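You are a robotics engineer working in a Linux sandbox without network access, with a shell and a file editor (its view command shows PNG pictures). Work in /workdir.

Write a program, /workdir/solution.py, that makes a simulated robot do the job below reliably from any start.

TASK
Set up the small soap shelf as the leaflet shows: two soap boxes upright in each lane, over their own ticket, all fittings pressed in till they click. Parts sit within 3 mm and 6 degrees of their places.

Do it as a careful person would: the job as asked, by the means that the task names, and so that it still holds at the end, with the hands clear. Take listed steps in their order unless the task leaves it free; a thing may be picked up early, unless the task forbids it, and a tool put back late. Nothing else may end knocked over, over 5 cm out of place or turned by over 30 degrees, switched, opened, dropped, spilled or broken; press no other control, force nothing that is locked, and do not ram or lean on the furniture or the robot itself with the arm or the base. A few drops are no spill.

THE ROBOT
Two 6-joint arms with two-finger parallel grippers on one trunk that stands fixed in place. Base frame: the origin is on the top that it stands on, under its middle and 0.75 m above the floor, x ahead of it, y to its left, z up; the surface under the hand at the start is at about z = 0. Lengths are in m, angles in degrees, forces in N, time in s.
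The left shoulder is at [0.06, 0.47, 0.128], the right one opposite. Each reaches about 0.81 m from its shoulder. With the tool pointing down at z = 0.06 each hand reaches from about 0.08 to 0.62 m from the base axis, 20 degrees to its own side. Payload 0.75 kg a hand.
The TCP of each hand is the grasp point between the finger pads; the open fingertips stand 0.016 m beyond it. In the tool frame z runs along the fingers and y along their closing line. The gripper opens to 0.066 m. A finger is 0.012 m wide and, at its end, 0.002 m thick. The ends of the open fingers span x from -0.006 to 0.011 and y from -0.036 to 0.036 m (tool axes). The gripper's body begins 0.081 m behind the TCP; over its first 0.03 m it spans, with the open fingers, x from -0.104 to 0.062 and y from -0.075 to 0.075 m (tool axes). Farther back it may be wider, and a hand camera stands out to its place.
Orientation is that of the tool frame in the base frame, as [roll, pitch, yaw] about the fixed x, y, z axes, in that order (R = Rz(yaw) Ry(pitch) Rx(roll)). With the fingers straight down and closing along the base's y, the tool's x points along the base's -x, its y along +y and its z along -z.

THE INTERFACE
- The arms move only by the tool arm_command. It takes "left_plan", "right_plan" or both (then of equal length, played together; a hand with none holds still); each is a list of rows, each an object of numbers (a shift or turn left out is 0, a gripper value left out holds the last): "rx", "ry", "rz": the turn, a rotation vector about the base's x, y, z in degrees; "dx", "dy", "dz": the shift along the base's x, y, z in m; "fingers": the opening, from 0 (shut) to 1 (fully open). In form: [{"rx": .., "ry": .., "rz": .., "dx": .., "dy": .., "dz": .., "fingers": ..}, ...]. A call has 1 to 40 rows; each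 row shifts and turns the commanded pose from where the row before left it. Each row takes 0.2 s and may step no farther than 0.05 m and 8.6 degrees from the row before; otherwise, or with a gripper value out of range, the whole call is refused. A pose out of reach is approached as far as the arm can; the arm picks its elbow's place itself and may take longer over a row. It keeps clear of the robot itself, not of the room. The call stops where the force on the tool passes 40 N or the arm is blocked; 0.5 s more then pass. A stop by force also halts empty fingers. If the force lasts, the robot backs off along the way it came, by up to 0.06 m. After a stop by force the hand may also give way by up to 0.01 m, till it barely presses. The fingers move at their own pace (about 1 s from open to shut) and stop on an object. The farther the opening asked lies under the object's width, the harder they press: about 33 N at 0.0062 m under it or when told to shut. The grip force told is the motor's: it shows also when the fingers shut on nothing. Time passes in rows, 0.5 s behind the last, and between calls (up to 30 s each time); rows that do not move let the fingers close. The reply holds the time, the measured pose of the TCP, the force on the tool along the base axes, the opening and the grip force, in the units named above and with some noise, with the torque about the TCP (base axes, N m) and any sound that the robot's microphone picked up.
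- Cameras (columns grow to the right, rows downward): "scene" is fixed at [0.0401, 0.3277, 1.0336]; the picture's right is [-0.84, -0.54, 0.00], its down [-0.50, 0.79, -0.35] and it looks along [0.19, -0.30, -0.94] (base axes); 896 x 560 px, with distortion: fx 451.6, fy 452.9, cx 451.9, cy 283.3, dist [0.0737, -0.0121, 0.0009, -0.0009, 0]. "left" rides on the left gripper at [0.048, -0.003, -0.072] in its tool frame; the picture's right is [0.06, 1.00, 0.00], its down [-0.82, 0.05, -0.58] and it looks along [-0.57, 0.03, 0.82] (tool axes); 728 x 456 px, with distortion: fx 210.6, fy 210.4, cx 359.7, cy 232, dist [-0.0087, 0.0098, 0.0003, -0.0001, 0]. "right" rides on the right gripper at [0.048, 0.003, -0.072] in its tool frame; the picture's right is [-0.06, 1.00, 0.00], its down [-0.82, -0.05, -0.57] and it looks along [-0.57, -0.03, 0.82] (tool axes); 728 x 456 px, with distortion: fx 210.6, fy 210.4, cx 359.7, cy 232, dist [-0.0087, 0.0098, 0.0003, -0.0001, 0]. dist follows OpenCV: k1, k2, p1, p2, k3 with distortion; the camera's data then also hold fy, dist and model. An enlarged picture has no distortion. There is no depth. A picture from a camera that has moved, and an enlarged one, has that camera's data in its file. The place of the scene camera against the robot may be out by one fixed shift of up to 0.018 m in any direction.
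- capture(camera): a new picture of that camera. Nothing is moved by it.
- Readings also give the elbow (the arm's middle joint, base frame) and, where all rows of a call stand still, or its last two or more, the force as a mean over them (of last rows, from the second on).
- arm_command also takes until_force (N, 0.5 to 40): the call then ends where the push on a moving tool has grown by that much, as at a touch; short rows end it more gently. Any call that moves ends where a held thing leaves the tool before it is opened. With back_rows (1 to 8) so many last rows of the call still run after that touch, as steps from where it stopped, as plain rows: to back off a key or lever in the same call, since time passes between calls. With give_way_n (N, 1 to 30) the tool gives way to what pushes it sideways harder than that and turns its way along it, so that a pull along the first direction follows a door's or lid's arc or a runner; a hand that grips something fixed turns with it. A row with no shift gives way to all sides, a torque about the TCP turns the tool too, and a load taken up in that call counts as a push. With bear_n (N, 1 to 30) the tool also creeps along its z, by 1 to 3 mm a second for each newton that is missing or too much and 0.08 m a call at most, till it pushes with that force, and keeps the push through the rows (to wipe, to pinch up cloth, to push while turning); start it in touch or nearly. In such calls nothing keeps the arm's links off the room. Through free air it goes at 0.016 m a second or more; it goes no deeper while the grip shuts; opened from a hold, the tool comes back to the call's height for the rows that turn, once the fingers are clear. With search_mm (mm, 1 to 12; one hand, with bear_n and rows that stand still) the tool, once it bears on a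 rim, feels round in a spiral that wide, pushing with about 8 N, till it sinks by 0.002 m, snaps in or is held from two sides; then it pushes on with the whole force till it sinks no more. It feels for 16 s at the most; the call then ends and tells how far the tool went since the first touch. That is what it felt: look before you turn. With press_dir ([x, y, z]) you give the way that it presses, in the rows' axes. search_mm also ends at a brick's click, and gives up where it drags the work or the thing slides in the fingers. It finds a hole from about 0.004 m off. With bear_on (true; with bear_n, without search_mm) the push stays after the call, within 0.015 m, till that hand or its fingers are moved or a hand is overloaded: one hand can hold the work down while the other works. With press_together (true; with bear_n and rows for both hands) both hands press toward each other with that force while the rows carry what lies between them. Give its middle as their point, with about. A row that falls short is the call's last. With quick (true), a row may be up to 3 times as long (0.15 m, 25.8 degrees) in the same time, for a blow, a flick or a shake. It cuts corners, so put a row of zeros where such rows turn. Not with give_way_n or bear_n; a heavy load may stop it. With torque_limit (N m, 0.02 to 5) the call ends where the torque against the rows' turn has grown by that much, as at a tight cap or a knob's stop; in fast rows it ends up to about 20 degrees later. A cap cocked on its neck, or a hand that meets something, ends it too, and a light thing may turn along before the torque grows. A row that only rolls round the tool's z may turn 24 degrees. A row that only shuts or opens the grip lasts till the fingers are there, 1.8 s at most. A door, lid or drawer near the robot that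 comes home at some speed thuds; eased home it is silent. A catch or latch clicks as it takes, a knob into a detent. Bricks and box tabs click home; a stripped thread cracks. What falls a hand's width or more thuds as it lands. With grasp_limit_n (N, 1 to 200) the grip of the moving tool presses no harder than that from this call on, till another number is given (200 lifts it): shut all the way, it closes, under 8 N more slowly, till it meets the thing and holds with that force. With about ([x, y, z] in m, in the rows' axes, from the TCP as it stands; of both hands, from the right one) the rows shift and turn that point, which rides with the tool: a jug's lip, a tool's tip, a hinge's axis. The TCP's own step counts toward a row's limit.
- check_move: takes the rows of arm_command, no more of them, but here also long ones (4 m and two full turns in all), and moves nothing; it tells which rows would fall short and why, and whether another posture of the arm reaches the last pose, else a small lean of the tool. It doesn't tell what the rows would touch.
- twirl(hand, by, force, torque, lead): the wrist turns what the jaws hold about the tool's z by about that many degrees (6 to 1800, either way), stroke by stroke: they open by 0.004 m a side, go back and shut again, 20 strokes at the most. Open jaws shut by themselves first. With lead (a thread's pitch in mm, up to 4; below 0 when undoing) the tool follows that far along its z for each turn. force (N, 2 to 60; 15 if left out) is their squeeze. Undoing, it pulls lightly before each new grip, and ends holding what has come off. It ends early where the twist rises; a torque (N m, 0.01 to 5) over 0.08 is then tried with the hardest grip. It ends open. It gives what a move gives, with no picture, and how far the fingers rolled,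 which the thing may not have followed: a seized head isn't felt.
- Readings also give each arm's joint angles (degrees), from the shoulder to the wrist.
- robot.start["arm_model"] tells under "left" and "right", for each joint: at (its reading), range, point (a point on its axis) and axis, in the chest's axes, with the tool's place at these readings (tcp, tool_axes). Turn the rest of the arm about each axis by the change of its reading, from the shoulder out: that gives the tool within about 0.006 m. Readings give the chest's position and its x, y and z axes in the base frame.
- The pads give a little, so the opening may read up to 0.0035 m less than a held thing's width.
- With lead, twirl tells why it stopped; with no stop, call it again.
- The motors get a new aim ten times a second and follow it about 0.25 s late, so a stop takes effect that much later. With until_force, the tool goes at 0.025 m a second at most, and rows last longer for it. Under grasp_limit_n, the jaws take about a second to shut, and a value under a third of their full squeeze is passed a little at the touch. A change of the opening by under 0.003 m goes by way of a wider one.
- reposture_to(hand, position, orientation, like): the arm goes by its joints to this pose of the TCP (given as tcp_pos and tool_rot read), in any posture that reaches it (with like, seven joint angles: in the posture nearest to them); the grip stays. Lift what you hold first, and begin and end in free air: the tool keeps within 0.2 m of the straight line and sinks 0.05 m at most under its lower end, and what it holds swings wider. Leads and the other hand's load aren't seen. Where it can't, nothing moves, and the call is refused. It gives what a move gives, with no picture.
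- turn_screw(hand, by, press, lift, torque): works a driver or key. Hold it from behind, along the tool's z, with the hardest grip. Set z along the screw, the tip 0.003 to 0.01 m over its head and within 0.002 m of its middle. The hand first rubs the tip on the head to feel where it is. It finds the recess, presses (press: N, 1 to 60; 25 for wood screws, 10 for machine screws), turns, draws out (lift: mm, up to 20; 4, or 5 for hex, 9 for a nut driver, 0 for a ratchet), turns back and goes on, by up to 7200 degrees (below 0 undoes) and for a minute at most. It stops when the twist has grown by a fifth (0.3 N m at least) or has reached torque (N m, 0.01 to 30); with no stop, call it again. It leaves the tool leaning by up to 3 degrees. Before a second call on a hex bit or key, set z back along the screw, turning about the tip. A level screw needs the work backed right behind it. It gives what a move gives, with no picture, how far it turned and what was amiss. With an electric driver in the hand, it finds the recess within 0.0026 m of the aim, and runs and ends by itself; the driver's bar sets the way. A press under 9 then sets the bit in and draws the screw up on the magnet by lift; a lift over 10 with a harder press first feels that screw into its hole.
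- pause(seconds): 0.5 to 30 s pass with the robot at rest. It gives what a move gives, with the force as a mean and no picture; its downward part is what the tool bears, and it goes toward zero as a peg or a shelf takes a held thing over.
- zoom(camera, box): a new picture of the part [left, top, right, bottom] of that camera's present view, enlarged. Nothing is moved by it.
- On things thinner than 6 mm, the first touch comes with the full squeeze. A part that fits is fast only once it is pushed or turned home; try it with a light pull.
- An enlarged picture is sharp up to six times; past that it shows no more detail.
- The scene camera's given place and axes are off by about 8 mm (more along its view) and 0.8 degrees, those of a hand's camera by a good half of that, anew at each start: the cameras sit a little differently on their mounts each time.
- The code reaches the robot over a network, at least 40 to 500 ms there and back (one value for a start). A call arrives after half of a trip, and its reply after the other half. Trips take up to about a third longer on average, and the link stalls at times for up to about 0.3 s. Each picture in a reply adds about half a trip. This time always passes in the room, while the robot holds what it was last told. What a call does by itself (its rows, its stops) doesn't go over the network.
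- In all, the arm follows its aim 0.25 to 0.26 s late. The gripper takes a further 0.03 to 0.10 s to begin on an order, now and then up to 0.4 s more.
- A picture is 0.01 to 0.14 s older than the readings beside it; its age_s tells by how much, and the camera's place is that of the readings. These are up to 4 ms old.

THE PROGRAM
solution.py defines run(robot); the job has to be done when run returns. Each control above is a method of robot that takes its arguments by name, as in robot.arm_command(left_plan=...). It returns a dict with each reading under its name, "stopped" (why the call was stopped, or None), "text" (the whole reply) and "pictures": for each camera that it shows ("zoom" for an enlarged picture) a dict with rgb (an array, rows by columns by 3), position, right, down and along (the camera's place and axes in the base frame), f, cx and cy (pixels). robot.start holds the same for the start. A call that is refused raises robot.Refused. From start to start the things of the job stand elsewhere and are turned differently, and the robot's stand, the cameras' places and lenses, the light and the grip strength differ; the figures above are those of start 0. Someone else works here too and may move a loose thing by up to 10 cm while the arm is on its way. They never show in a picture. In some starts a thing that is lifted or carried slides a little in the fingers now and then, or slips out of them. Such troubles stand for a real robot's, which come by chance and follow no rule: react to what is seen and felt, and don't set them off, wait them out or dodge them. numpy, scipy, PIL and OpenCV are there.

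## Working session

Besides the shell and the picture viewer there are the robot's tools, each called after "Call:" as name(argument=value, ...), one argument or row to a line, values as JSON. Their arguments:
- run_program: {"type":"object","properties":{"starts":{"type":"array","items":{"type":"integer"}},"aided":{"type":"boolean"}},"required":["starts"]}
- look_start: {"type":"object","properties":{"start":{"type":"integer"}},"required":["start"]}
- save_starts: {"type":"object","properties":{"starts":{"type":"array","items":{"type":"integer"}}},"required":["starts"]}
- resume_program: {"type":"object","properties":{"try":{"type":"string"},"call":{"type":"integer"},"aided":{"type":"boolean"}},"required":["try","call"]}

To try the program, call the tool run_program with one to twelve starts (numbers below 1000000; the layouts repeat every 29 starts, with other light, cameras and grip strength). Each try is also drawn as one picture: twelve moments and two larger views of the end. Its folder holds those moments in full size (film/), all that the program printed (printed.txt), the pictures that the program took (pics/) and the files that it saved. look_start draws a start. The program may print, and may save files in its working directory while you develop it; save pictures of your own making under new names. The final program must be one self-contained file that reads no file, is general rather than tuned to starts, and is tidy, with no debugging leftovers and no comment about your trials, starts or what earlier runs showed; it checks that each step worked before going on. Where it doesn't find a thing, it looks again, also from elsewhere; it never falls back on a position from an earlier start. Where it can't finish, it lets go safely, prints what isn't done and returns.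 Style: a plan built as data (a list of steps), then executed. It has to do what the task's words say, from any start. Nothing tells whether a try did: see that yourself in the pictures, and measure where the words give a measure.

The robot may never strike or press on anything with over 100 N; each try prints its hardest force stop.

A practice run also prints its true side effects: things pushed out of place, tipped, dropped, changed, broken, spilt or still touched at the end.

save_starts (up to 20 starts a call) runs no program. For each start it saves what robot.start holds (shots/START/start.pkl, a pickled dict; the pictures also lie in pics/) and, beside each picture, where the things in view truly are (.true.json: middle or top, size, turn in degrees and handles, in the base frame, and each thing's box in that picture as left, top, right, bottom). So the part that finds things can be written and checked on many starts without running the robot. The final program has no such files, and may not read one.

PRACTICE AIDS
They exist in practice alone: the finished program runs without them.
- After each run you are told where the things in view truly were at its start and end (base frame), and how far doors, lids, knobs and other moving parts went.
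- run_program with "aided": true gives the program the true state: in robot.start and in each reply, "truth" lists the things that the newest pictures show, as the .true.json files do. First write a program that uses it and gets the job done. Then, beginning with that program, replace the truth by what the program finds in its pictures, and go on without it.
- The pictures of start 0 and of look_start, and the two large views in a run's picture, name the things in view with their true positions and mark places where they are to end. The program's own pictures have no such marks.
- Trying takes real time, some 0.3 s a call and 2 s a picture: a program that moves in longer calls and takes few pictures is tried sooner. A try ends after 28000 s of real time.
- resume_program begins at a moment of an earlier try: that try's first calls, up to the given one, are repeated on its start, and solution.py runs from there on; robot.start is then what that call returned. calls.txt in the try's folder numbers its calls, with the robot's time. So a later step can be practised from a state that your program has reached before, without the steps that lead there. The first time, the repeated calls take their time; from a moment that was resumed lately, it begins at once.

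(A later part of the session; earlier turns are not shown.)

```bash
cd /workdir; cat src/e_base.py src/f_find.py src/g_world.py
```

```text
# ---------------------------------------------------------------- the base, and calibration by it

def locate_base(view, guess, reach, slots=SLOTS, hiders=()):
    """Fit the base in one picture, starting from a guess that may be off by reach."""
    traces = base_traces(slots)
    if reach > 4 * MM:
        guess = slide_to_edges([view], traces, guess, hiders, reach, min(reach * 4, 8 * DEG),
                               max(reach / 12, 1.5 * MM))
    reaches = (8, 6, 4, 3, 2, 1.2, 0.8) if reach > 15 * MM else (3, 2, 1.2, 0.8)
    eye = apply(inverse(guess), view.pose[:3, 3])
    return fit_edges([view], traces, guess, spread(reach / 2, reach * 2, about=eye), hiders, reaches)


def search_base(views):
    """The empty base's pose, by matching its pattern to the pictures as seen from above."""
    cell = 4 * MM
    grid = np.stack(np.meshgrid(np.arange(-0.12, 0.76, cell), np.arange(-0.6, 0.6, cell), [DECK * MM],
                                indexing="ij"), -1)[:, :, 0]
    u, v = np.abs(np.mgrid[-47:48, -47:48] * cell / MM)
    pattern = np.float32((u < 164) & (v < 94)) - 2 * ((u < 152) & (v < 82))
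    u, v = np.mgrid[-47:48, -47:48] * cell / MM
    for middle_u, middle_v, wide, long in SLOTS:
        pattern[(abs(u - middle_u) < wide / 2) & (abs(v - middle_v) < long / 2)] = 1.5
    pattern = np.float32(pattern - pattern.sum() / np.count_nonzero(pattern) * (pattern != 0))
    turned = {yaw: cv2.warpAffine(pattern, cv2.getRotationMatrix2D((47, 47), yaw, 1), (95, 95))
              for yaw in range(0, 360, 5)}
    matches = []
    for view in views:
        pixels = view.project(grid)
        level = sample(view.map("bright"), pixels)
        seen = view.sees(pixels) & (np.linalg.norm(grid - view.pose[:3, 3], axis=-1) < 0.5)
        around = cv2.blur(level * seen, (15, 15)) / (cv2.blur(np.float32(seen), (15, 15)) + 1e-3)
        relief = np.float32(np.clip((level - around) * 4, -1, 1) * seen)
        scores = {yaw: cv2.filter2D(relief, -1, kernel) for yaw, kernel in turned.items()}
        yaw = max(scores, key=lambda angle: scores[angle].max())
        x, y, _ = grid.reshape(-1, 3)[scores[yaw].argmax()]
        matches.append((scores[yaw].max(), view, flat(x, y, yaw * DEG)))
    fits = [locate_base(view, guess @ flat(0, 0, turn), 24 * MM)
            for _, view, guess in sorted(matches, key=lambda m: -m[0])[:3] for turn in (0, np.pi)]
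    best = max(fits, key=lambda fit: fit.count * fit.support ** 3)
    if best.support < 0.7:
        raise Trouble("the base is not to be seen")
    return flat(*best.pose[:2, 3], yaw_of(best.pose))


def calibrate(arms, base, sightings):
    """Set the arms' joint offsets and camera mounts so that all sightings of the base agree.

    A sighting is a picture, the base's pose in its camera and a weight. Returns the base's pose."""
    scale = np.r_[np.tile([3 * DEG] * 6 + [3 * MM] * 3 + [0.5 * DEG] * 3, 2), 0.1, 0.1, 0.5]

    def misses(values):
        values = values * scale
        for arm, own in zip(arms, values[:24].reshape(2, 12)):
            arm.offsets, arm.mount = own[:6], arm.given_mount @ from_twist(own[6:])
        placed = base @ flat(*values[24:])
        return np.array([weight @ to_twist(inverse(
            view.arm.forward(view.read + view.arm.offsets) @ view.arm.mount @ seen) @ placed)
            for view, seen, weight in sightings]), placed

    def residuals(values):
        miss = misses(values)[0]
        return np.r_[(miss / (1 + (miss ** 2).sum(1, keepdims=True) / 30) ** 0.25).ravel(), values]

    return misses(least_squares(residuals, np.zeros(27), max_nfev=25).x)[1]


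def sighting(view, fit):
    eye = apply(inverse(fit.pose), view.pose[:3, 3])
    doubt = (np.linalg.inv(fit.weight / 4 + spread(0.1, 1.0))
             + np.linalg.inv(spread(0.7 * MM, 0.15 * DEG, about=eye)))
    return view, inverse(view.pose) @ fit.pose, np.linalg.cholesky(np.linalg.inv(doubt)).T
# ---------------------------------------------------------------- finding loose parts

SURE = 0.86                 # a score that leaves no doubt


def nearest_views(views, point, count=8):
    """The pictures that show a point from nearest."""
    near = sorted((view for view in views if view.sees(view.project(point))),
                  key=lambda view: np.linalg.norm(view.pose[:3, 3] - point))
    return [view for view in near[:count] if np.linalg.norm(view.pose[:3, 3] - point) < 0.55]


def blobs(view, colour, fixed, things, on_table=True):
    """Patches of a colour that nothing known explains, each with how promising it is."""
    unknown = ~grown(view.paint([thing.body for thing in things] + fixed * (colour == "white")), 3)
    patch = cv2.morphologyEx(np.uint8(view.mask(colour) & unknown), cv2.MORPH_CLOSE, np.ones((3, 3)))
    count, labels, stats, centres = cv2.connectedComponentsWithStats(patch)
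    for k in np.flatnonzero(stats[1:, 4] > 25) + 1:
        at = view.ground(centres[k], 0.02)
        far = np.linalg.norm(at - view.pose[:3, 3])
        pixel = far / view.focal[0] * view.rays(centres[k]).dot(view.rays(centres[k])) ** -0.75
        free = all(shape.distance(apply(inverse(placed), at + (0, 0, 0.01))) > 0 for shape, placed in fixed)
        if free and far < 0.5 and 1e-4 < stats[k, 4] * pixel ** 2 < 0.012:
            blob = labels == k
            round_it = view.mask("table")[grown(blob, 5) & ~grown(blob, 2)].mean()
            if round_it > 0.15 or not on_table:
                yield round_it - 2 * far, view, blob, centres[k]


def guesses(view, blob, centre, kinds, floor=0.0, count=4):
    """The things, resting at some height, whose silhouettes fit a blob best."""
    x, y, wide, high = cv2.boundingRect(np.uint8(blob))
    half = int(0.9 * max(wide, high)) + 6
    corner, scale = np.int32(centre) - half, 32 / half
    window = np.array([[scale, 0, 0], [0, scale, 0]]) - np.c_[np.zeros((2, 2)), (corner - 0.5) * scale + 0.5]
    own, table = (cv2.warpAffine(np.float32(m), window, (64, 64)) for m in (blob, view.mask("table")))
    found = []
    for kind in kinds:
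        for rest in kind.rests:
            middle = apply(rest, kind.shape.middle) + (0, 0, floor)
            at = view.ground(centre, middle[2])
            options = []
            for yaw in np.arange(0, 180 if kind.two_faced and rest is kind.rests[0] else 360, 12) * DEG:
                placed = flat(*at[:2], yaw, floor) @ pose(middle * (-1, -1, 0)) @ rest
                shade = np.float32(view.paint([(kind.shape, placed)], corner, (64, 64), scale))
                hit, miss = (cv2.matchTemplate(np.pad(m, 10), shade, cv2.TM_CCORR) for m in (own, table))
                overlap = hit / (own.sum() + 0.7 * miss + 0.3 * (shade.sum() - hit))
                row, column = np.unravel_index(overlap.argmax(), overlap.shape)
                moved = view.ground(centre + (np.array([column, row]) - 10) / scale, middle[2]) - at
                options.append((overlap.max(), Thing(kind, shifted(placed, moved))))
            values = np.array([value for value, _ in options])
            peaks = (values >= np.roll(values, 1)) & (values >= np.roll(values, -1))
            found += [(value + 0.08 * (rest is kind.rests[0]), thing)
                      for (value, thing), peak in zip(options, peaks) if peak and value > 0.45]
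    return [thing for _, thing in sorted(found, key=lambda item: -item[0])[:count]]


def agreement(views, thing, others, unseen=0.0):
    """How well the pictures bear a thing out, from 0 to 1; near to unseen where others hide it."""
    near = [other.body for other in others if np.linalg.norm(other.middle - thing.middle) < 0.2]
    scores, weights = [], []
    for view in views:
        pixels = view.project(apply(thing.pose, thing.kind.shape.corners))
        low, high = np.clip(np.int32([pixels.min(0) - 12, pixels.max(0) + 12]), 0, view.size)
        if (high - low).min() < 4:
            continue
        window = np.s_[low[1]:high[1], low[0]:high[0]]
        far = np.linalg.norm(thing.middle - view.pose[:3, 3])
        shown = ~view.blind[window] & ~grown(view.paint(near, low, high - low), 1)
        shade = view.paint([thing.body], low, high - low) > 0
        step = int(np.clip(MM * view.focal[0] / far, 1, 3))
        inside, ring = shade & shown, grown(shade, 4 * step) & ~grown(shade, step) & shown
        if inside.sum() > 20 and ring.any():
            own, table = view.mask(thing.kind.colour)[window], view.mask("table")[window]
            hit, miss = own[inside].mean(), table[inside].mean()
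            scores.append(hit / (0.3 + 0.7 * (hit + miss)) * (1 - 0.8 * own[ring].mean()))
            weights.append(inside.sum() / shade.sum() / far)
    return (np.dot(scores, weights) + 0.5 * unseen) / (sum(weights) + 0.5)


def best_guess(views, patch, kinds, things):
    """The thing that explains a blob best in all the pictures, and its score."""
    best = (0.0, None)
    for thing in guesses(*patch, kinds):
        near = nearest_views(views, thing.middle)
        if agreement(near, thing, things) > 0.2:
            for reach, turn, step in ((21, 12, 3), (9, 3, 1.5)):
                thing.pose = slide_to_edges(near, thing.kind.traces, thing.pose, (),
                                            reach * MM, turn * DEG, step * MM)
            score = agreement(near, thing, things) + 0.03 * thing.upright
            best = max(best, (score, thing), key=lambda item: item[0])
    return best


def wanting(things):
    return [kind for kind in KINDS if sum(thing.kind is kind for thing in things) < kind.count]


def find_things(views, fixed, others, least=0.65):
    """The parts that the pictures show besides the others, each with its score."""
    found, doubtful = {}, {}

    def keep(thing, score):
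        if all(gap(thing.body, body) > -5 * MM for body in fixed + [t.body for t in [*others, *found]]):
            found[thing] = score

    for colour in dict.fromkeys(kind.colour for kind in KINDS):
        patches = [patch for view in views for patch in blobs(view, colour, fixed, others)]
        tried = np.zeros((0, 3))
        for _, view, blob, centre in sorted(patches, key=lambda patch: -patch[0]):
            things, at = [*others, *found], view.ground(centre, 0.02)
            if (grown(view.paint([thing.body for thing in things]), 3)[blob].mean() > 0.5
                    or (np.linalg.norm(tried - at, axis=1) < 0.05).sum() > 3):
                continue
            score, thing = best_guess(views, (view, blob, centre),
                                      [kind for kind in KINDS if kind.colour == colour], things)
            if score > SURE:
                keep(thing, score)
            else:
                tried = np.vstack([tried, at])
                if score > least:
                    doubtful[thing] = score
    for thing in sorted(doubtful, key=doubtful.get, reverse=True):
        things = [*others, *found]
        if thing.kind in wanting(things) and agreement(nearest_views(views, thing.middle), thing, things) > least:
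            keep(thing, doubtful[thing])
    return found


# ---------------------------------------------------------------- finding a part that has moved or fallen

def tumbled(views, eye, guess, things):
    """Poses like a guess for a thing that may lean on others or lie on top of them, with their scores."""
    kind, middle, ray = guess.kind, guess.kind.shape.middle, guess.middle - eye
    start = max((Thing(kind, shifted(guess.pose, ray * up / ray[2])) for up in np.arange(-0.01, 0.05, 0.01)),
                key=lambda thing: agreement(views, thing, things))
    if agreement(views, start, things) < 0.3:
        return
    hiders = [thing for thing in things if np.linalg.norm(thing.middle - start.middle) < 0.15]
    for tilt in [(0, 0), *arc((0, 0), 30 * DEG, 0, 270, 4)]:
        axis = np.r_[tilt, 0] @ start.pose[:3, :3]
        tilted = start.pose @ pose(middle) @ from_twist(np.r_[0, 0, 0, axis]) @ pose(-middle)
        fit = fit_edges(views, kind.traces, tilted, spread(20 * MM, 30 * DEG, about=middle), hiders,
                        (14, 14, 10, 7, 5, 3, 2, 1.5))
        thing = Thing(kind, fit.pose)
        yield (agreement(views, thing, things) + fit.support) / 2, thing


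def settled(thing):
    """The same thing at rest on the table, if it very nearly is."""
    shape = thing.kind.shape
    for rest in shape.rests:
        up = thing.pose[:3, :3] @ rest[2, :3]
        placed = pose(thing.middle) @ from_twist(np.r_[0, 0, 0, np.cross(up, (0, 0, 1))])
        placed = placed @ pose(rotation=thing.pose[:3, :3]) @ pose(-shape.middle)
        lowest = apply(placed, shape.corners)[:, 2].min()
        if up[2] > math.cos(6 * DEG) and abs(lowest) < 5 * MM:
            return Thing(thing.kind, raised(placed, -lowest))
    return thing


def right_way_up(views, box):
    """A box turned as its label tells, whose upper half bears the bold name; none if in doubt."""
    across, heights = np.meshgrid(np.arange(-16, 17, 2), np.arange(5, 47.1, 0.5))
    evidence = 1.6 * box.pose[2, 2]
    for view in views:
        facing = unit(apply(inverse(box.pose), view.pose[:3, 3]) - box.kind.shape.middle)[1]
        pixels = view.project(apply(box.pose, np.dstack([across, 0 * across + 15 * np.sign(facing), heights]) * MM))
        if abs(facing) > 0.25 and view.sees(pixels).all():
            pale = sample(view.rgb, pixels).min(2).mean(1)
            blank = cv2.morphologyEx(pale[None], cv2.MORPH_CLOSE, np.ones((1, 21)))[0]
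            above = heights[:, 0] - heights[np.convolve(blank, np.ones(51), "same").argmax(), 0]
            evidence += (blank - pale) @ (np.clip(above / 3, -1, 1) * (abs(above) < 11)) / (blank.max() + 1)
    if abs(evidence) > 1.4:
        return box if evidence > 0 else Thing(box.kind, box.pose @ pose(2 * box.kind.shape.middle, rot_y(np.pi)))


def find_fallen(views, fixed, others, kind):
    """A part of some kind that the pictures show besides the others, however it lies; none if in doubt."""
    best, tried = (0.66, None), np.zeros((0, 3))
    patches = [patch for view in views for patch in blobs(view, kind.colour, fixed, others, on_table=False)]
    for _, view, blob, centre in sorted(patches, key=lambda patch: -patch[0]):
        at = view.ground(centre, 0.02)
        if best[0] < 0.82 and len(tried) < 12 and (np.linalg.norm(tried - at, axis=1) < 0.05).sum() < 3:
            tried = np.vstack([tried, at])
            on_base = gap((kind.shape, pose(at)), fixed[-1]) < 0
            for guess in guesses(view, blob, centre, [kind], 0.04 * on_base):
                for score, thing in tumbled(nearest_views(views, guess.middle), view.pose[:3, 3], guess, others):
                    DEV.tumbled(thing, score)
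                    if score > best[0] and all(gap(thing.body, other.body) > -5 * MM for other in others):
                        best = (score, settled(thing))
    return best[1]


def find_changes(views, fixed, others):
    """The parts that have been moved or have fallen. Boxes are apt to end up leaning on something."""
    found = [thing for thing, score in find_things(views, fixed, others).items()
             if score > SURE or thing.kind not in BOXES.values()]
    for kind in wanting(others + found):
        found += filter(None, [find_fallen(views, fixed, others + found, kind)])
    return list(filter(None, (right_way_up(views, thing) if thing.kind in BOXES.values() else thing
                              for thing in found)))
# ---------------------------------------------------------------- what stands on the table

CELL = 5 * MM
CELL_X, CELL_Y, CELL_Z = (np.arange(*span, CELL) for span in ((-0.06, 0.86), (-0.7, 0.86), (0, 0.15)))
CELLS = np.stack(np.meshgrid(CELL_X, CELL_Y, [0.0], indexing="ij"), -1)[:, :, 0]
STAND = Shape(
    [prism(arc((0, 0), 55, 0, 315, 8), (0, 60), 2), block((-200, 32), both(32), (0, 600))]
    + [solid for y in both(SHOULDER[1] / MM) for solid in (
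        prism(arc((SHOULDER[0] / MM, y), 108, 22.5, 337.5, 8), (0, 22), 2),
        prism(arc((SHOULDER[0] / MM, y), 96, 22.5, 337.5, 8), (0, 160), 2))], spacing=12 * MM)


def room(back, left, foot, span):
    """The two walls, and the leaflet that leans back from its foot (mm)."""
    return Shape([block((back, back + 100), (-900, left), (0, 700)),
                  block((-300, back), (left, left + 100), (0, 700)),
                  prism([(foot, 0), (foot + 140, 265), (back, 265), (back, 0)], span, 1)], spacing=12 * MM)


def table_counts(views, points):
    """In how many pictures the table shows at each point, or behind it."""
    counts = np.zeros(points.shape[:-1], int)
    for view in views:
        pixels = view.project(points)
        near = np.linalg.norm(points - view.pose[:3, 3], axis=-1) < 0.7
        counts += near & view.sees(pixels) & pick_pixels(~grown(~view.mask("table"), 1), pixels)
    return counts


def bare_cells(views):
    return cv2.morphologyEx(np.uint8(table_counts(views, CELLS) > 0), cv2.MORPH_OPEN, np.ones((3, 3))) > 0


class World:
    """The room, the base and the parts, as far as they are known."""

    def __init__(self):
        self.room = room(630, 585, 440, (-300, 350))        # the space that is safe until it is seen
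        self.base, self.things = None, []
        self.clutter = np.zeros((0, 3))
        self.mishaps = []                                   # the tool's poses at which a move has failed

    @property
    def fixed(self):
        base = [] if self.base is None else [(BASE, self.base)]
        return [(self.room, np.eye(4)), (STAND, np.eye(4))] + base

    @property
    def loose(self):
        return [thing for thing in self.things if not thing.fitted]

    def near(self, point, besides=None, reach=0.2):
        return [thing for thing in self.things
                if thing is not besides and np.linalg.norm(thing.middle - point) < reach]

    def add(self, thing):
        """Take in a part that is found late, and so was taken for clutter."""
        self.things.append(thing)
        self.clutter = self.clutter[thing.kind.shape.distance(apply(inverse(thing.pose), self.clutter)) > 0.03]

    def having(self, things):
        other = copy.copy(self)
        other.things = things
        return other

    def at_turn_of(self, kind):
        """The last step for a kind of part, and the world as it will be by then."""
        index = max(k for k, step in enumerate(PLAN) if step.kind is kind)
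        left = [thing for thing in self.loose if any(step.kind is thing.kind for step in PLAN[index:])]
        return PLAN[index], self.having(
            left + [Thing(step.kind, self.base @ step.seat, True) for step in PLAN[:index]])

    def measure_room(self, views):
        """The walls and the leaflet stand where the bare table ends."""
        bare = bare_cells(views)
        left = np.median(np.where(bare, CELL_Y, 0).max(1)[(CELL_X > 0.25) & (CELL_X < 0.6)])
        ends = np.where(bare, CELL_X[:, None], 0).max(0)
        within = (CELL_Y > -0.45) & (CELL_Y < left - 0.05)
        back = np.percentile(ends[within], 75)
        short = np.r_[0, within & (ends < back - 0.1), 0]
        runs = np.flatnonzero(np.diff(short)).reshape(-1, 2)
        first, last = max(runs, key=lambda run: run[1] - run[0], default=(0, 1))
        self.room = room(back / MM, left / MM, np.percentile(ends[first:last], 70) / MM,
                         CELL_Y[[first, last]] / MM)

    def measure_clutter(self, views):
        """Whatever else hides the table is in the way too."""
        bodies = self.fixed + [thing.body for thing in self.things]
        hidden = np.zeros(CELLS.shape[:2], int)
        for view in views:
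            pixels = view.project(CELLS)
            hidden += view.sees(pixels) & ~pick_pixels(grown(view.paint(bodies), 3), pixels)
        spots = CELLS[cv2.morphologyEx(np.uint8((hidden > 1) & ~bare_cells(views)), cv2.MORPH_OPEN,
                                       np.ones((2, 2))) > 0]
        for shape, placed in bodies:
            spots = spots[shape.distance(apply(inverse(placed), spots + (0, 0, CELL))) > 0.02]
        self.clutter = (spots[:, None] + CELL_Z[:, None] * (0, 0, 1)).reshape(-1, 3)
        self.carve(views)

    def carve(self, views):
        """There is no clutter where a view of the table passes, and none that floats."""
        points = self.clutter[table_counts(views, self.clutter) == 0]
        cells = tuple(np.rint((points - CELLS[0, 0]) / CELL).astype(int).T)
        filled = np.zeros((len(CELL_X), len(CELL_Y), len(CELL_Z)), bool)
        filled[cells] = True
        heaps = label(filled, np.ones((3, 3, 3)))[0]
        self.clutter = points[np.isin(heaps[cells], heaps[..., 0])]

    def clearance(self, body, ignore=None, table=True):
        """How much room a placed shape has beyond the margin that each neighbour calls for."""
        shape, placed = body
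        margins = zip(self.fixed, (10 * MM, 8 * MM, 1 * MM))
        margins = [*margins, *((thing.body, (1 if thing.fitted else 4) * MM)
                               for thing in self.things if thing is not ignore)]
        least = min(gap(body, other) - margin for other, margin in margins)
        if table:
            least = min(least, apply(placed, shape.corners)[:, 2].min() - 2 * MM)
        near = self.clutter[(np.abs(self.clutter - placed[:3, 3]) < 0.2).all(1)]
        return min(least, shape.nearest(apply(inverse(placed), near), 0.03) - 6 * MM)

    def arm_clearance(self, arm, q, opening, ignore=None, held=None):
        """The same for an arm, whose gripper must also keep off its links.

        With held, the part that is ignored is in the hand, at that pose in the tool's frame."""
        tool, (elbow, corner) = arm.forward(q), arm.elbow(q)
        wrist = tool[:3, 3] - tool[:3, 2] * HAND
        links = np.vstack([np.linspace(arm.shoulder, elbow, 10),
                           np.linspace(elbow, wrist + unit(elbow - wrist) * 0.105, 8)])
        hand = gripper(opening)
        bodies = [(hand, tool)] + ([] if held is None else [(ignore.kind.shape, tool @ held)])
        return min(*(self.clearance(body, ignore) for body in bodies),
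                   self.room.nearest(np.r_[links, [corner]], 0.1) - 0.045,
                   hand.nearest(apply(inverse(tool), links), 0.1) - 0.025)
```

```bash
cd /workdir; cat src/h_plan.py
```

```text
# ---------------------------------------------------------------- choosing how to move a part

CARRY = 0.12                # height of the fingertips, and of what they hold, on the way
TILTS = np.r_[-90:-20:10, -20:20:5, 20:91:10]
ASIDE = np.array([(0, 0)] + [spot for far in (8, 16, 28, 42) for spot in arc((0, 0), far, 0, 315, 8)]) * MM


@dataclass(frozen=True, eq=False)
class Hold:
    grip: Grip
    tool: np.ndarray        # the tool's pose in the part's frame
    cost: float = 0.0
    leeway: float = 0.0     # how much of the margins it may use up


@dataclass
class Move:
    arm: Arm
    thing: Thing
    hold: Hold
    take: list              # the tool's poses from above the part down to it
    opening: float          # of the fingers on that way
    way: list               # the part's poses from above its goal down to it
    step: Step = None       # what it completes; none for a stop on the table


@functools.lru_cache(None)
def holds(kind):
    """All the ways to hold a part with nothing but the pads touching it."""
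    found = []
    for grip, sign, tilt in itertools.product(kind.grips, (1, -1), TILTS):
        closing = np.eye(3)[grip.axis] * sign
        axes = np.c_[np.cross(closing, grip.along), closing, grip.along] @ rot_y(tilt * DEG)
        tool = pose(np.array(grip.tips) * MM - axes @ TIPS, axes)
        shut, opened = (gap((gripper(opening), tool), (kind.shape, np.eye(4)), 5 * MM)
                        for opening in (grip.width + 4, grip.width + 10))
        if shut > 0.9 * MM:
            eye = apply(tool, CAMERA)
            too_near = np.mean(np.linalg.norm(kind.shape.outline(eye)[0] - eye, axis=1) < NEAREST)
            found.append(Hold(grip, tool, grip.cost + 2 * (1 - opened / (5 * MM)) ** 2 + 6 * too_near ** 2))
    return found


def suits(hold, rest):
    """Whether a hold comes from above, and clear of the table, when the part lies like this."""
    tool = rest @ hold.tool
    return tool[2, 2] < -0.55 and apply(tool, gripper(hold.grip.opening).corners)[:, 2].min() > 2 * MM


@functools.lru_cache(None)
def stages(kind):
    """The ways to lie from which a part can be stood up: each with the number of moves that this
    takes, and the holds for the first of them."""
    found, left = [(kind.shape.rests[0], 0, [])], kind.shape.rests[1:]
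    for moves in (1, 2):
        useful = [hold for hold in holds(kind) if any(suits(hold, rest) for rest, *_ in found)]
        for rest in left:
            if onward := [hold for hold in useful if suits(hold, rest)]:
                found.append((rest, moves, onward))
        left = [rest for rest in left if not any(rest is stage[0] for stage in found)]
    return found


def way_down(kind, placed):
    """The poses of a part on its way down to the table."""
    top = np.ptp(apply(placed, kind.shape.corners)[:, 2])
    return [raised(placed, height) for height in (max(top - 8 * MM, 40 * MM), 20 * MM, 8 * MM, 0)]


def rise(kind, placed, hold):
    """How far the fingers must rise from a hold to be well above the part."""
    top = apply(placed, kind.shape.corners)[:, 2].max()
    return max(top + 18 * MM - apply(placed @ hold.tool, TIPS)[2], 45 * MM)


def rising(kind, placed, hold, up=(0, 0, 1)):
    return [shifted(placed, np.multiply(up, far)) for far in (rise(kind, placed, hold) / up[2], 20 * MM, 0)]


def strain(arm, tool, fine=True):
    """How awkward a pose is for an arm; infinite out of reach. A stretched arm is poor at fine work."""
    slant = math.degrees(math.acos(min(-tool[2, 2], 1)))
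    if slant > 62:
        return np.inf
    q = arm.backward(tool)
    spare = arm.spare(q) / DEG
    if spare < 1.5:
        return np.inf
    return ((slant / 32) ** 2 + max(1 - spare / 14, 0) ** 2 * 2 + (q[5] / np.pi) ** 2 * 0.3
            + fine * (max(62 - q[2] / DEG, 0) / 14) ** 2)


def within_reach(arm, placed, tool):
    """A part's pose, leant towards the shoulder if the arm that holds it needs that."""
    across = np.cross((0, 0, 1), unit((arm.shoulder - placed[:3, 3]) * (1, 1, 0)))
    for lean in (0, 4, 8, 12):
        leant = pose(placed[:3, 3], cv2.Rodrigues(across * lean * DEG)[0] @ placed[:3, :3])
        if arm.backward(leant @ tool)[2] > LOWEST[2] + 12 * DEG:
            break
    return leant


def squeeze(world, arm, tools, opening, ignore, leeway):
    """How cramped some poses are; infinite where one of them touches."""
    least = 8 * MM
    for tool in tools:
        least = min(least, world.arm_clearance(arm, arm.backward(tool), opening, ignore))
        if least < -leeway:
            return np.inf
    return (1 - least / (8 * MM)) ** 2 * 2


def climb(world, arm, tool, opening, thing=None, held=None):
    """Postures from a pose up to carrying height, as steep as reach and room allow; none if it is shut in."""
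    lowest = apply(tool, TIPS)[2] if held is None else apply(tool @ held, thing.kind.shape.corners)[:, 2].min()
    path, height = [arm.backward(tool)], max(CARRY - lowest, 0)
    needed = min(world.arm_clearance(arm, path[0], opening, thing, held), 0) - 0.1 * MM
    count = int(np.ceil(height / (25 * MM)))
    for _ in range(count):
        for aside in ASIDE:
            higher = shifted(tool, (*aside, height / count))
            q = arm.backward(higher)
            if arm.spare(q) > DEG and world.arm_clearance(arm, q, opening, thing, held) > needed:
                break
        else:
            return None
        path, tool = path + [q], higher
    return path


class Option:
    """A hold at one end of a move. Whether it has room is worked out only when asked."""

    def __init__(self, world, arm, thing, hold, way, opening, extra=0.0):
        self.world, self.arm, self.thing, self.hold = world, arm, thing, hold
        self.way, self.opening = way, opening
        tool = way[-1] @ hold.tool
        self.strain = strain(arm, tool)
        if self.strain < np.inf:
            self.way = [within_reach(arm, way[0], hold.tool), *way[1:]]
            self.strain = max(self.strain, *(strain(arm, stop @ hold.tool, False) for stop in self.way[:2]))
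            self.strain += hold.cost / 2 + extra + 1.5 * sum(
                np.less(apart(tool, mishap), (25 * MM, 14 * DEG)).all() for mishap in world.mishaps)

    def cost(self):
        tools = [stop @ self.hold.tool for stop in self.way[::-1]]
        cost = self.strain + squeeze(self.world, self.arm, tools, self.opening, self.thing, self.hold.leeway)
        free = cost < np.inf and climb(self.world, self.arm, tools[-1], self.opening, self.thing,
                                       inverse(self.hold.tool))
        return cost if free else np.inf


def take_options(world, arms, thing, placed):
    """Ways to take a part; where they are poor, also with the fingers leaning, which tip it a little."""
    options, top = [], apply(placed, thing.kind.shape.corners)[:, 2].max()
    for leans in ((0,), (-8, 8), (-16, 16)):
        for arm, hold, lean in itertools.product(arms, holds(thing.kind), leans):
            grip = hold.grip
            tips, axis = np.array(grip.tips) * MM, np.cross(placed[2, :3], np.eye(3)[grip.axis])
            tipped = placed @ pose(tips) @ from_twist(np.r_[0, 0, 0, axis * lean * DEG]) @ pose(-tips)
            opening = grip.opening + 2 * round((top - apply(placed, tips)[2]) / MM * abs(lean) * DEG)
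            up = unit((0, 0, 1) - placed[:3, grip.axis] * placed[2, grip.axis])
            if (tipped @ hold.tool)[2, 2] < -0.4 and up[2] > 0.6 and opening <= FULL_OPENING:
                options.append(Option(world, arm, thing, hold, rising(thing.kind, tipped, hold, up), opening,
                                      abs(lean) / 6))
        options = [option for option in options if option.strain < np.inf]
        if cheapest([[option] for option in options], 2.5)[1]:
            break
    return options


def seat_options(world, arms, thing, step, choice):
    turns = [np.eye(4)] + [flat(0, 0, np.pi)] * thing.kind.two_faced
    options = (Option(world, arm, thing, hold, [world.base @ step.seat @ stop @ turn for stop in step.way],
                      step.opening(hold.grip))
               for arm in arms for hold in choice for turn in turns)
    return [option for option in options if option.strain < np.inf]


def pairs(takes, puts):
    """The moves that use one arm and one hold at both ends."""
    by_hold = {}
    for put in puts:
        by_hold.setdefault((put.arm, put.hold), []).append(put)
    return [(take, put) for take in takes for put in by_hold.get((take.arm, take.hold), ())]


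def cheapest(chains, limit=np.inf):
    """The chain of options that costs least, with its cost."""
    best = (limit, None)
    for bound, chain in sorted(((sum(o.strain for o in chain), chain) for chain in chains),
                               key=lambda item: item[0]):
        if bound >= best[0]:
            break
        for option in chain:
            bound += option.cost - option.strain
            if bound >= best[0]:
                break
        else:
            best = (bound, chain)
    return best


def free_places(world, thing):
    """Where on the table a thing could stand, each with how crowded it is there."""
    spots = np.array(list(itertools.product(np.arange(0.14, 0.6, 0.04), np.arange(-0.38, 0.4, 0.04), [0])))
    room = np.full(len(spots), 0.09)
    for shape, placed in world.fixed + [other.body for other in world.things if other is not thing]:
        room = np.minimum(room, shape.distance(apply(inverse(placed), spots + (0, 0, CELL))))
    return [(flat(x, y, yaw * DEG), (0.09 - free) * 20)
            for (x, y, _), free in zip(spots, room) if free > 0.03 for yaw in range(0, 360, 30)]


def best_of(options, count, limit):
    chosen = []
    for option in sorted(options, key=lambda option: option.strain):
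        if len(chosen) < count and option.strain < limit and option.cost < limit:
            chosen.append(option)
    return chosen


def stop_over(world, later, thing, takes, rest, onward, limit, keep_off):
    """The cheapest move to the table after which one of the onward holds can take the part later on."""
    ranked = []
    for spot, crowding in free_places(world, thing) if takes and onward else ():
        if keep_off is None or np.linalg.norm(spot[:3, 3] - keep_off) > 0.17:
            placed = spot @ rest
            first = min(take.cost + strain(take.arm, placed @ take.hold.tool) for take in takes)
            if first < limit:
                second = min(cost + strain(arm, placed @ hold.tool) for arm, hold, cost in onward)
                ranked.append((crowding + first + second, crowding, placed))
    best = (limit, None)
    for rank, (bound, crowding, placed) in enumerate(sorted(ranked, key=lambda item: item[0])[:600]):
        if bound >= best[0] - 0.3 or (best[1] and rank > 60):
            break
        if world.clearance((thing.kind.shape, raised(placed, MM)), thing, table=False) < 12 * MM:
            continue
        down = way_down(thing.kind, placed)
        first, chain = cheapest(pairs(takes, [
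            Option(world, take.arm, thing, take.hold, down, take.hold.grip.opening, crowding)
            for take in takes]), best[0])
        if chain:
            second, goes_on = cheapest(
                ([Option(later, arm, thing, hold, rising(thing.kind, placed, hold), hold.grip.opening, cost)]
                 for arm, hold, cost in onward), best[0] - first)
            if goes_on:
                best = (first + second, as_move(*chain))
    return best


def relay(world, later, arms, thing, step, limit, keep_off=None):
    """The cheapest move to a stop on the table from which a part can later go to its place.

    A fallen part that cannot be stood up at once is turned part of the way."""
    takes, best = take_options(world, arms, thing, thing.pose), (limit, None)
    for rest, moves, choice in stages(thing.kind)[:1 if thing.upright else None]:
        if moves:
            onward = [(arm, hold, 5 * moves) for arm in arms for hold in choice]
        else:
            onward = [(arm, put.hold, put.cost) for arm in arms for put in best_of(
                seat_options(later, [arm], thing, step, holds(thing.kind)), 5, limit)]
        fitting = best_of([take for take in takes if suits(take.hold, rest)], 14, limit)
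        best = min(best, stop_over(world, later, thing, fitting, rest, onward, best[0], keep_off),
                   key=lambda found: found[0])
    return best


def as_move(take, put, step=None):
    return Move(take.arm, take.thing, take.hold, [stop @ take.hold.tool for stop in take.way],
                take.opening, put.way, step)


def easiest_take(world, arms, thing):
    return cheapest([option] for option in take_options(world, arms, thing, thing.pose))[0]


def fetching(world, arms, thing, limit, keep_off=None):
    """A move that brings a part to where it is easy to take when its turn comes."""
    step, later = world.at_turn_of(thing.kind)
    return relay(world, later, arms, thing, step, limit, keep_off)[1]


def early_move(world, arms):
    """A move for a part that the shelf would hem in before its turn, if there is one."""
    for thing in world.loose:
        then = easiest_take(world.at_turn_of(thing.kind)[1], arms, thing)
        if then > 4 and then > easiest_take(world, arms, thing) + 2:
            move = fetching(world, arms, thing, 20)
            if move:
                return move


def next_move(world, arms, step):
    """The best move towards a step: straight to its place, to a stop on the table, or making room."""
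    parts = [thing for thing in world.loose if thing.kind is step.kind]
    parts = [thing for thing in parts if gap(thing.body, (BASE, world.base)) < 3 * MM
             or thing.middle[2] > 0.055 or not thing.upright] or parts
    cost, chain = cheapest([pair for thing in parts if thing.upright for pair in pairs(
        take_options(world, arms, thing, thing.pose), seat_options(world, arms, thing, step, holds(step.kind)))])
    move = chain and as_move(*chain, step)
    for thing in parts:
        if cost > 4:
            longer, first = relay(world, world, arms, thing, step, min(cost - 2, 20))
            if first:
                cost, move = longer + 2, first
    for thing in parts:
        for other in sorted(world.loose, key=lambda other: np.linalg.norm(other.middle - thing.middle))[1:5]:
            if not move and easiest_take(
                    world.having([t for t in world.things if t is not other]), arms, thing) < np.inf:
                move = fetching(world, arms, other, 20, thing.middle)
    if not move:
        raise Trouble(f"no {step.kind.name} can be brought to its place")
    return move


def ways_on(world, load, step):
    """The way for a part that is in the hand already: to a step's place, or else to the table."""
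    arm, thing = load.arm, load.thing
    hold = Hold(load.grip, inverse(load.pose), leeway=1.5 * MM)
    if step:
        _, chain = cheapest([option] for option in seat_options(world, [arm], thing, step, [hold]))
        if chain:
            return chain[0].way, step
    places = [(spot @ rest, crowding + 5 * moves) for rest, moves, _ in stages(thing.kind) if suits(hold, rest)
              for spot, crowding in free_places(world, thing)]
    _, chain = cheapest(
        [Option(world, arm, thing, hold, way_down(thing.kind, placed), load.grip.opening, cost)]
        for placed, cost in places + load.stop_over
        if world.clearance((thing.kind.shape, raised(placed, MM)), thing, table=False) > 12 * MM)
    if not chain:
        raise Trouble(f"there is no room to set the {thing.kind.name} down")
    return chain[0].way, None


def route(world, arm, start, goal, opening, thing=None, held=None):
    """Postures that lead from one to another clear of everything, as directly as can be."""
    def room(path):
        least = 0.02
        for a, b in zip(path, path[1:]):
            for q in np.linspace(a, b, int(np.abs((b - a) * (2, 2, 2, 1, 1, 0.5)).max() / (6 * DEG)) + 2)[1:-1]:
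                least = min(least, world.arm_clearance(arm, q, opening, thing, held))
        return least

    def drawn_in(q):
        return np.r_[q[0], PARKED[1:5], q[5]]

    middle = (start + goal) / 2
    paths = [[start, goal], [start, arm.backward(raised(arm.forward(middle), 0.04)), goal],
             [start, middle - (12 * DEG, 0, 0, 0, 0, 0), goal],
             [start, drawn_in(middle), goal], [start, drawn_in(start), drawn_in(goal), goal]]
    rooms = []
    for path in paths:
        rooms.append(room(path) if min(map(arm.spare, path[1:-1]), default=1) > 0 else -1)
        if rooms[-1] > 8 * MM:
            break
    if max(rooms) < min(world.arm_clearance(arm, start, opening, thing, held), 0) - 4 * MM:
        raise NoWay(f"no free way for the {arm.side} arm")
    return paths[int(np.argmax(rooms))][1:]


def vantages(world, arm, target, count, besides=()):
    """Some postures, unlike each other and those besides, from which the camera sees a point."""
    found = []
    for yaw, tilt, lean, side, far in itertools.product(
            range(0, 360, 24), (-30, -15, 0, 20), (-15, 0, 15), (-0.6, 0, 0.6), (0.24, 0.3)):
        axes = pointing_down(yaw * DEG, tilt * DEG, lean * DEG)
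        tool = pose(target - axes @ apply(arm.mount, unit(np.array([side, -0.55, 1])) * far), axes)
        if tool[2, 3] > CARRY + 0.03 and arm.spare(q := arm.backward(tool)) > 5 * DEG:
            found.append(q)
    chosen = []
    while found and len(chosen) < count:
        others = np.array([*besides, *chosen] or [PARKED])
        unlike = np.linalg.norm((np.array(found)[:, None] - others) * (2, 2, 2, 2, 2, 0.6), axis=2).min(1)
        q = found.pop(int(unlike.argmax()))
        if world.arm_clearance(arm, q, FULL_OPENING) > 15 * MM:
            chosen.append(q)
    return sorted(chosen, key=lambda q: q[5])
```

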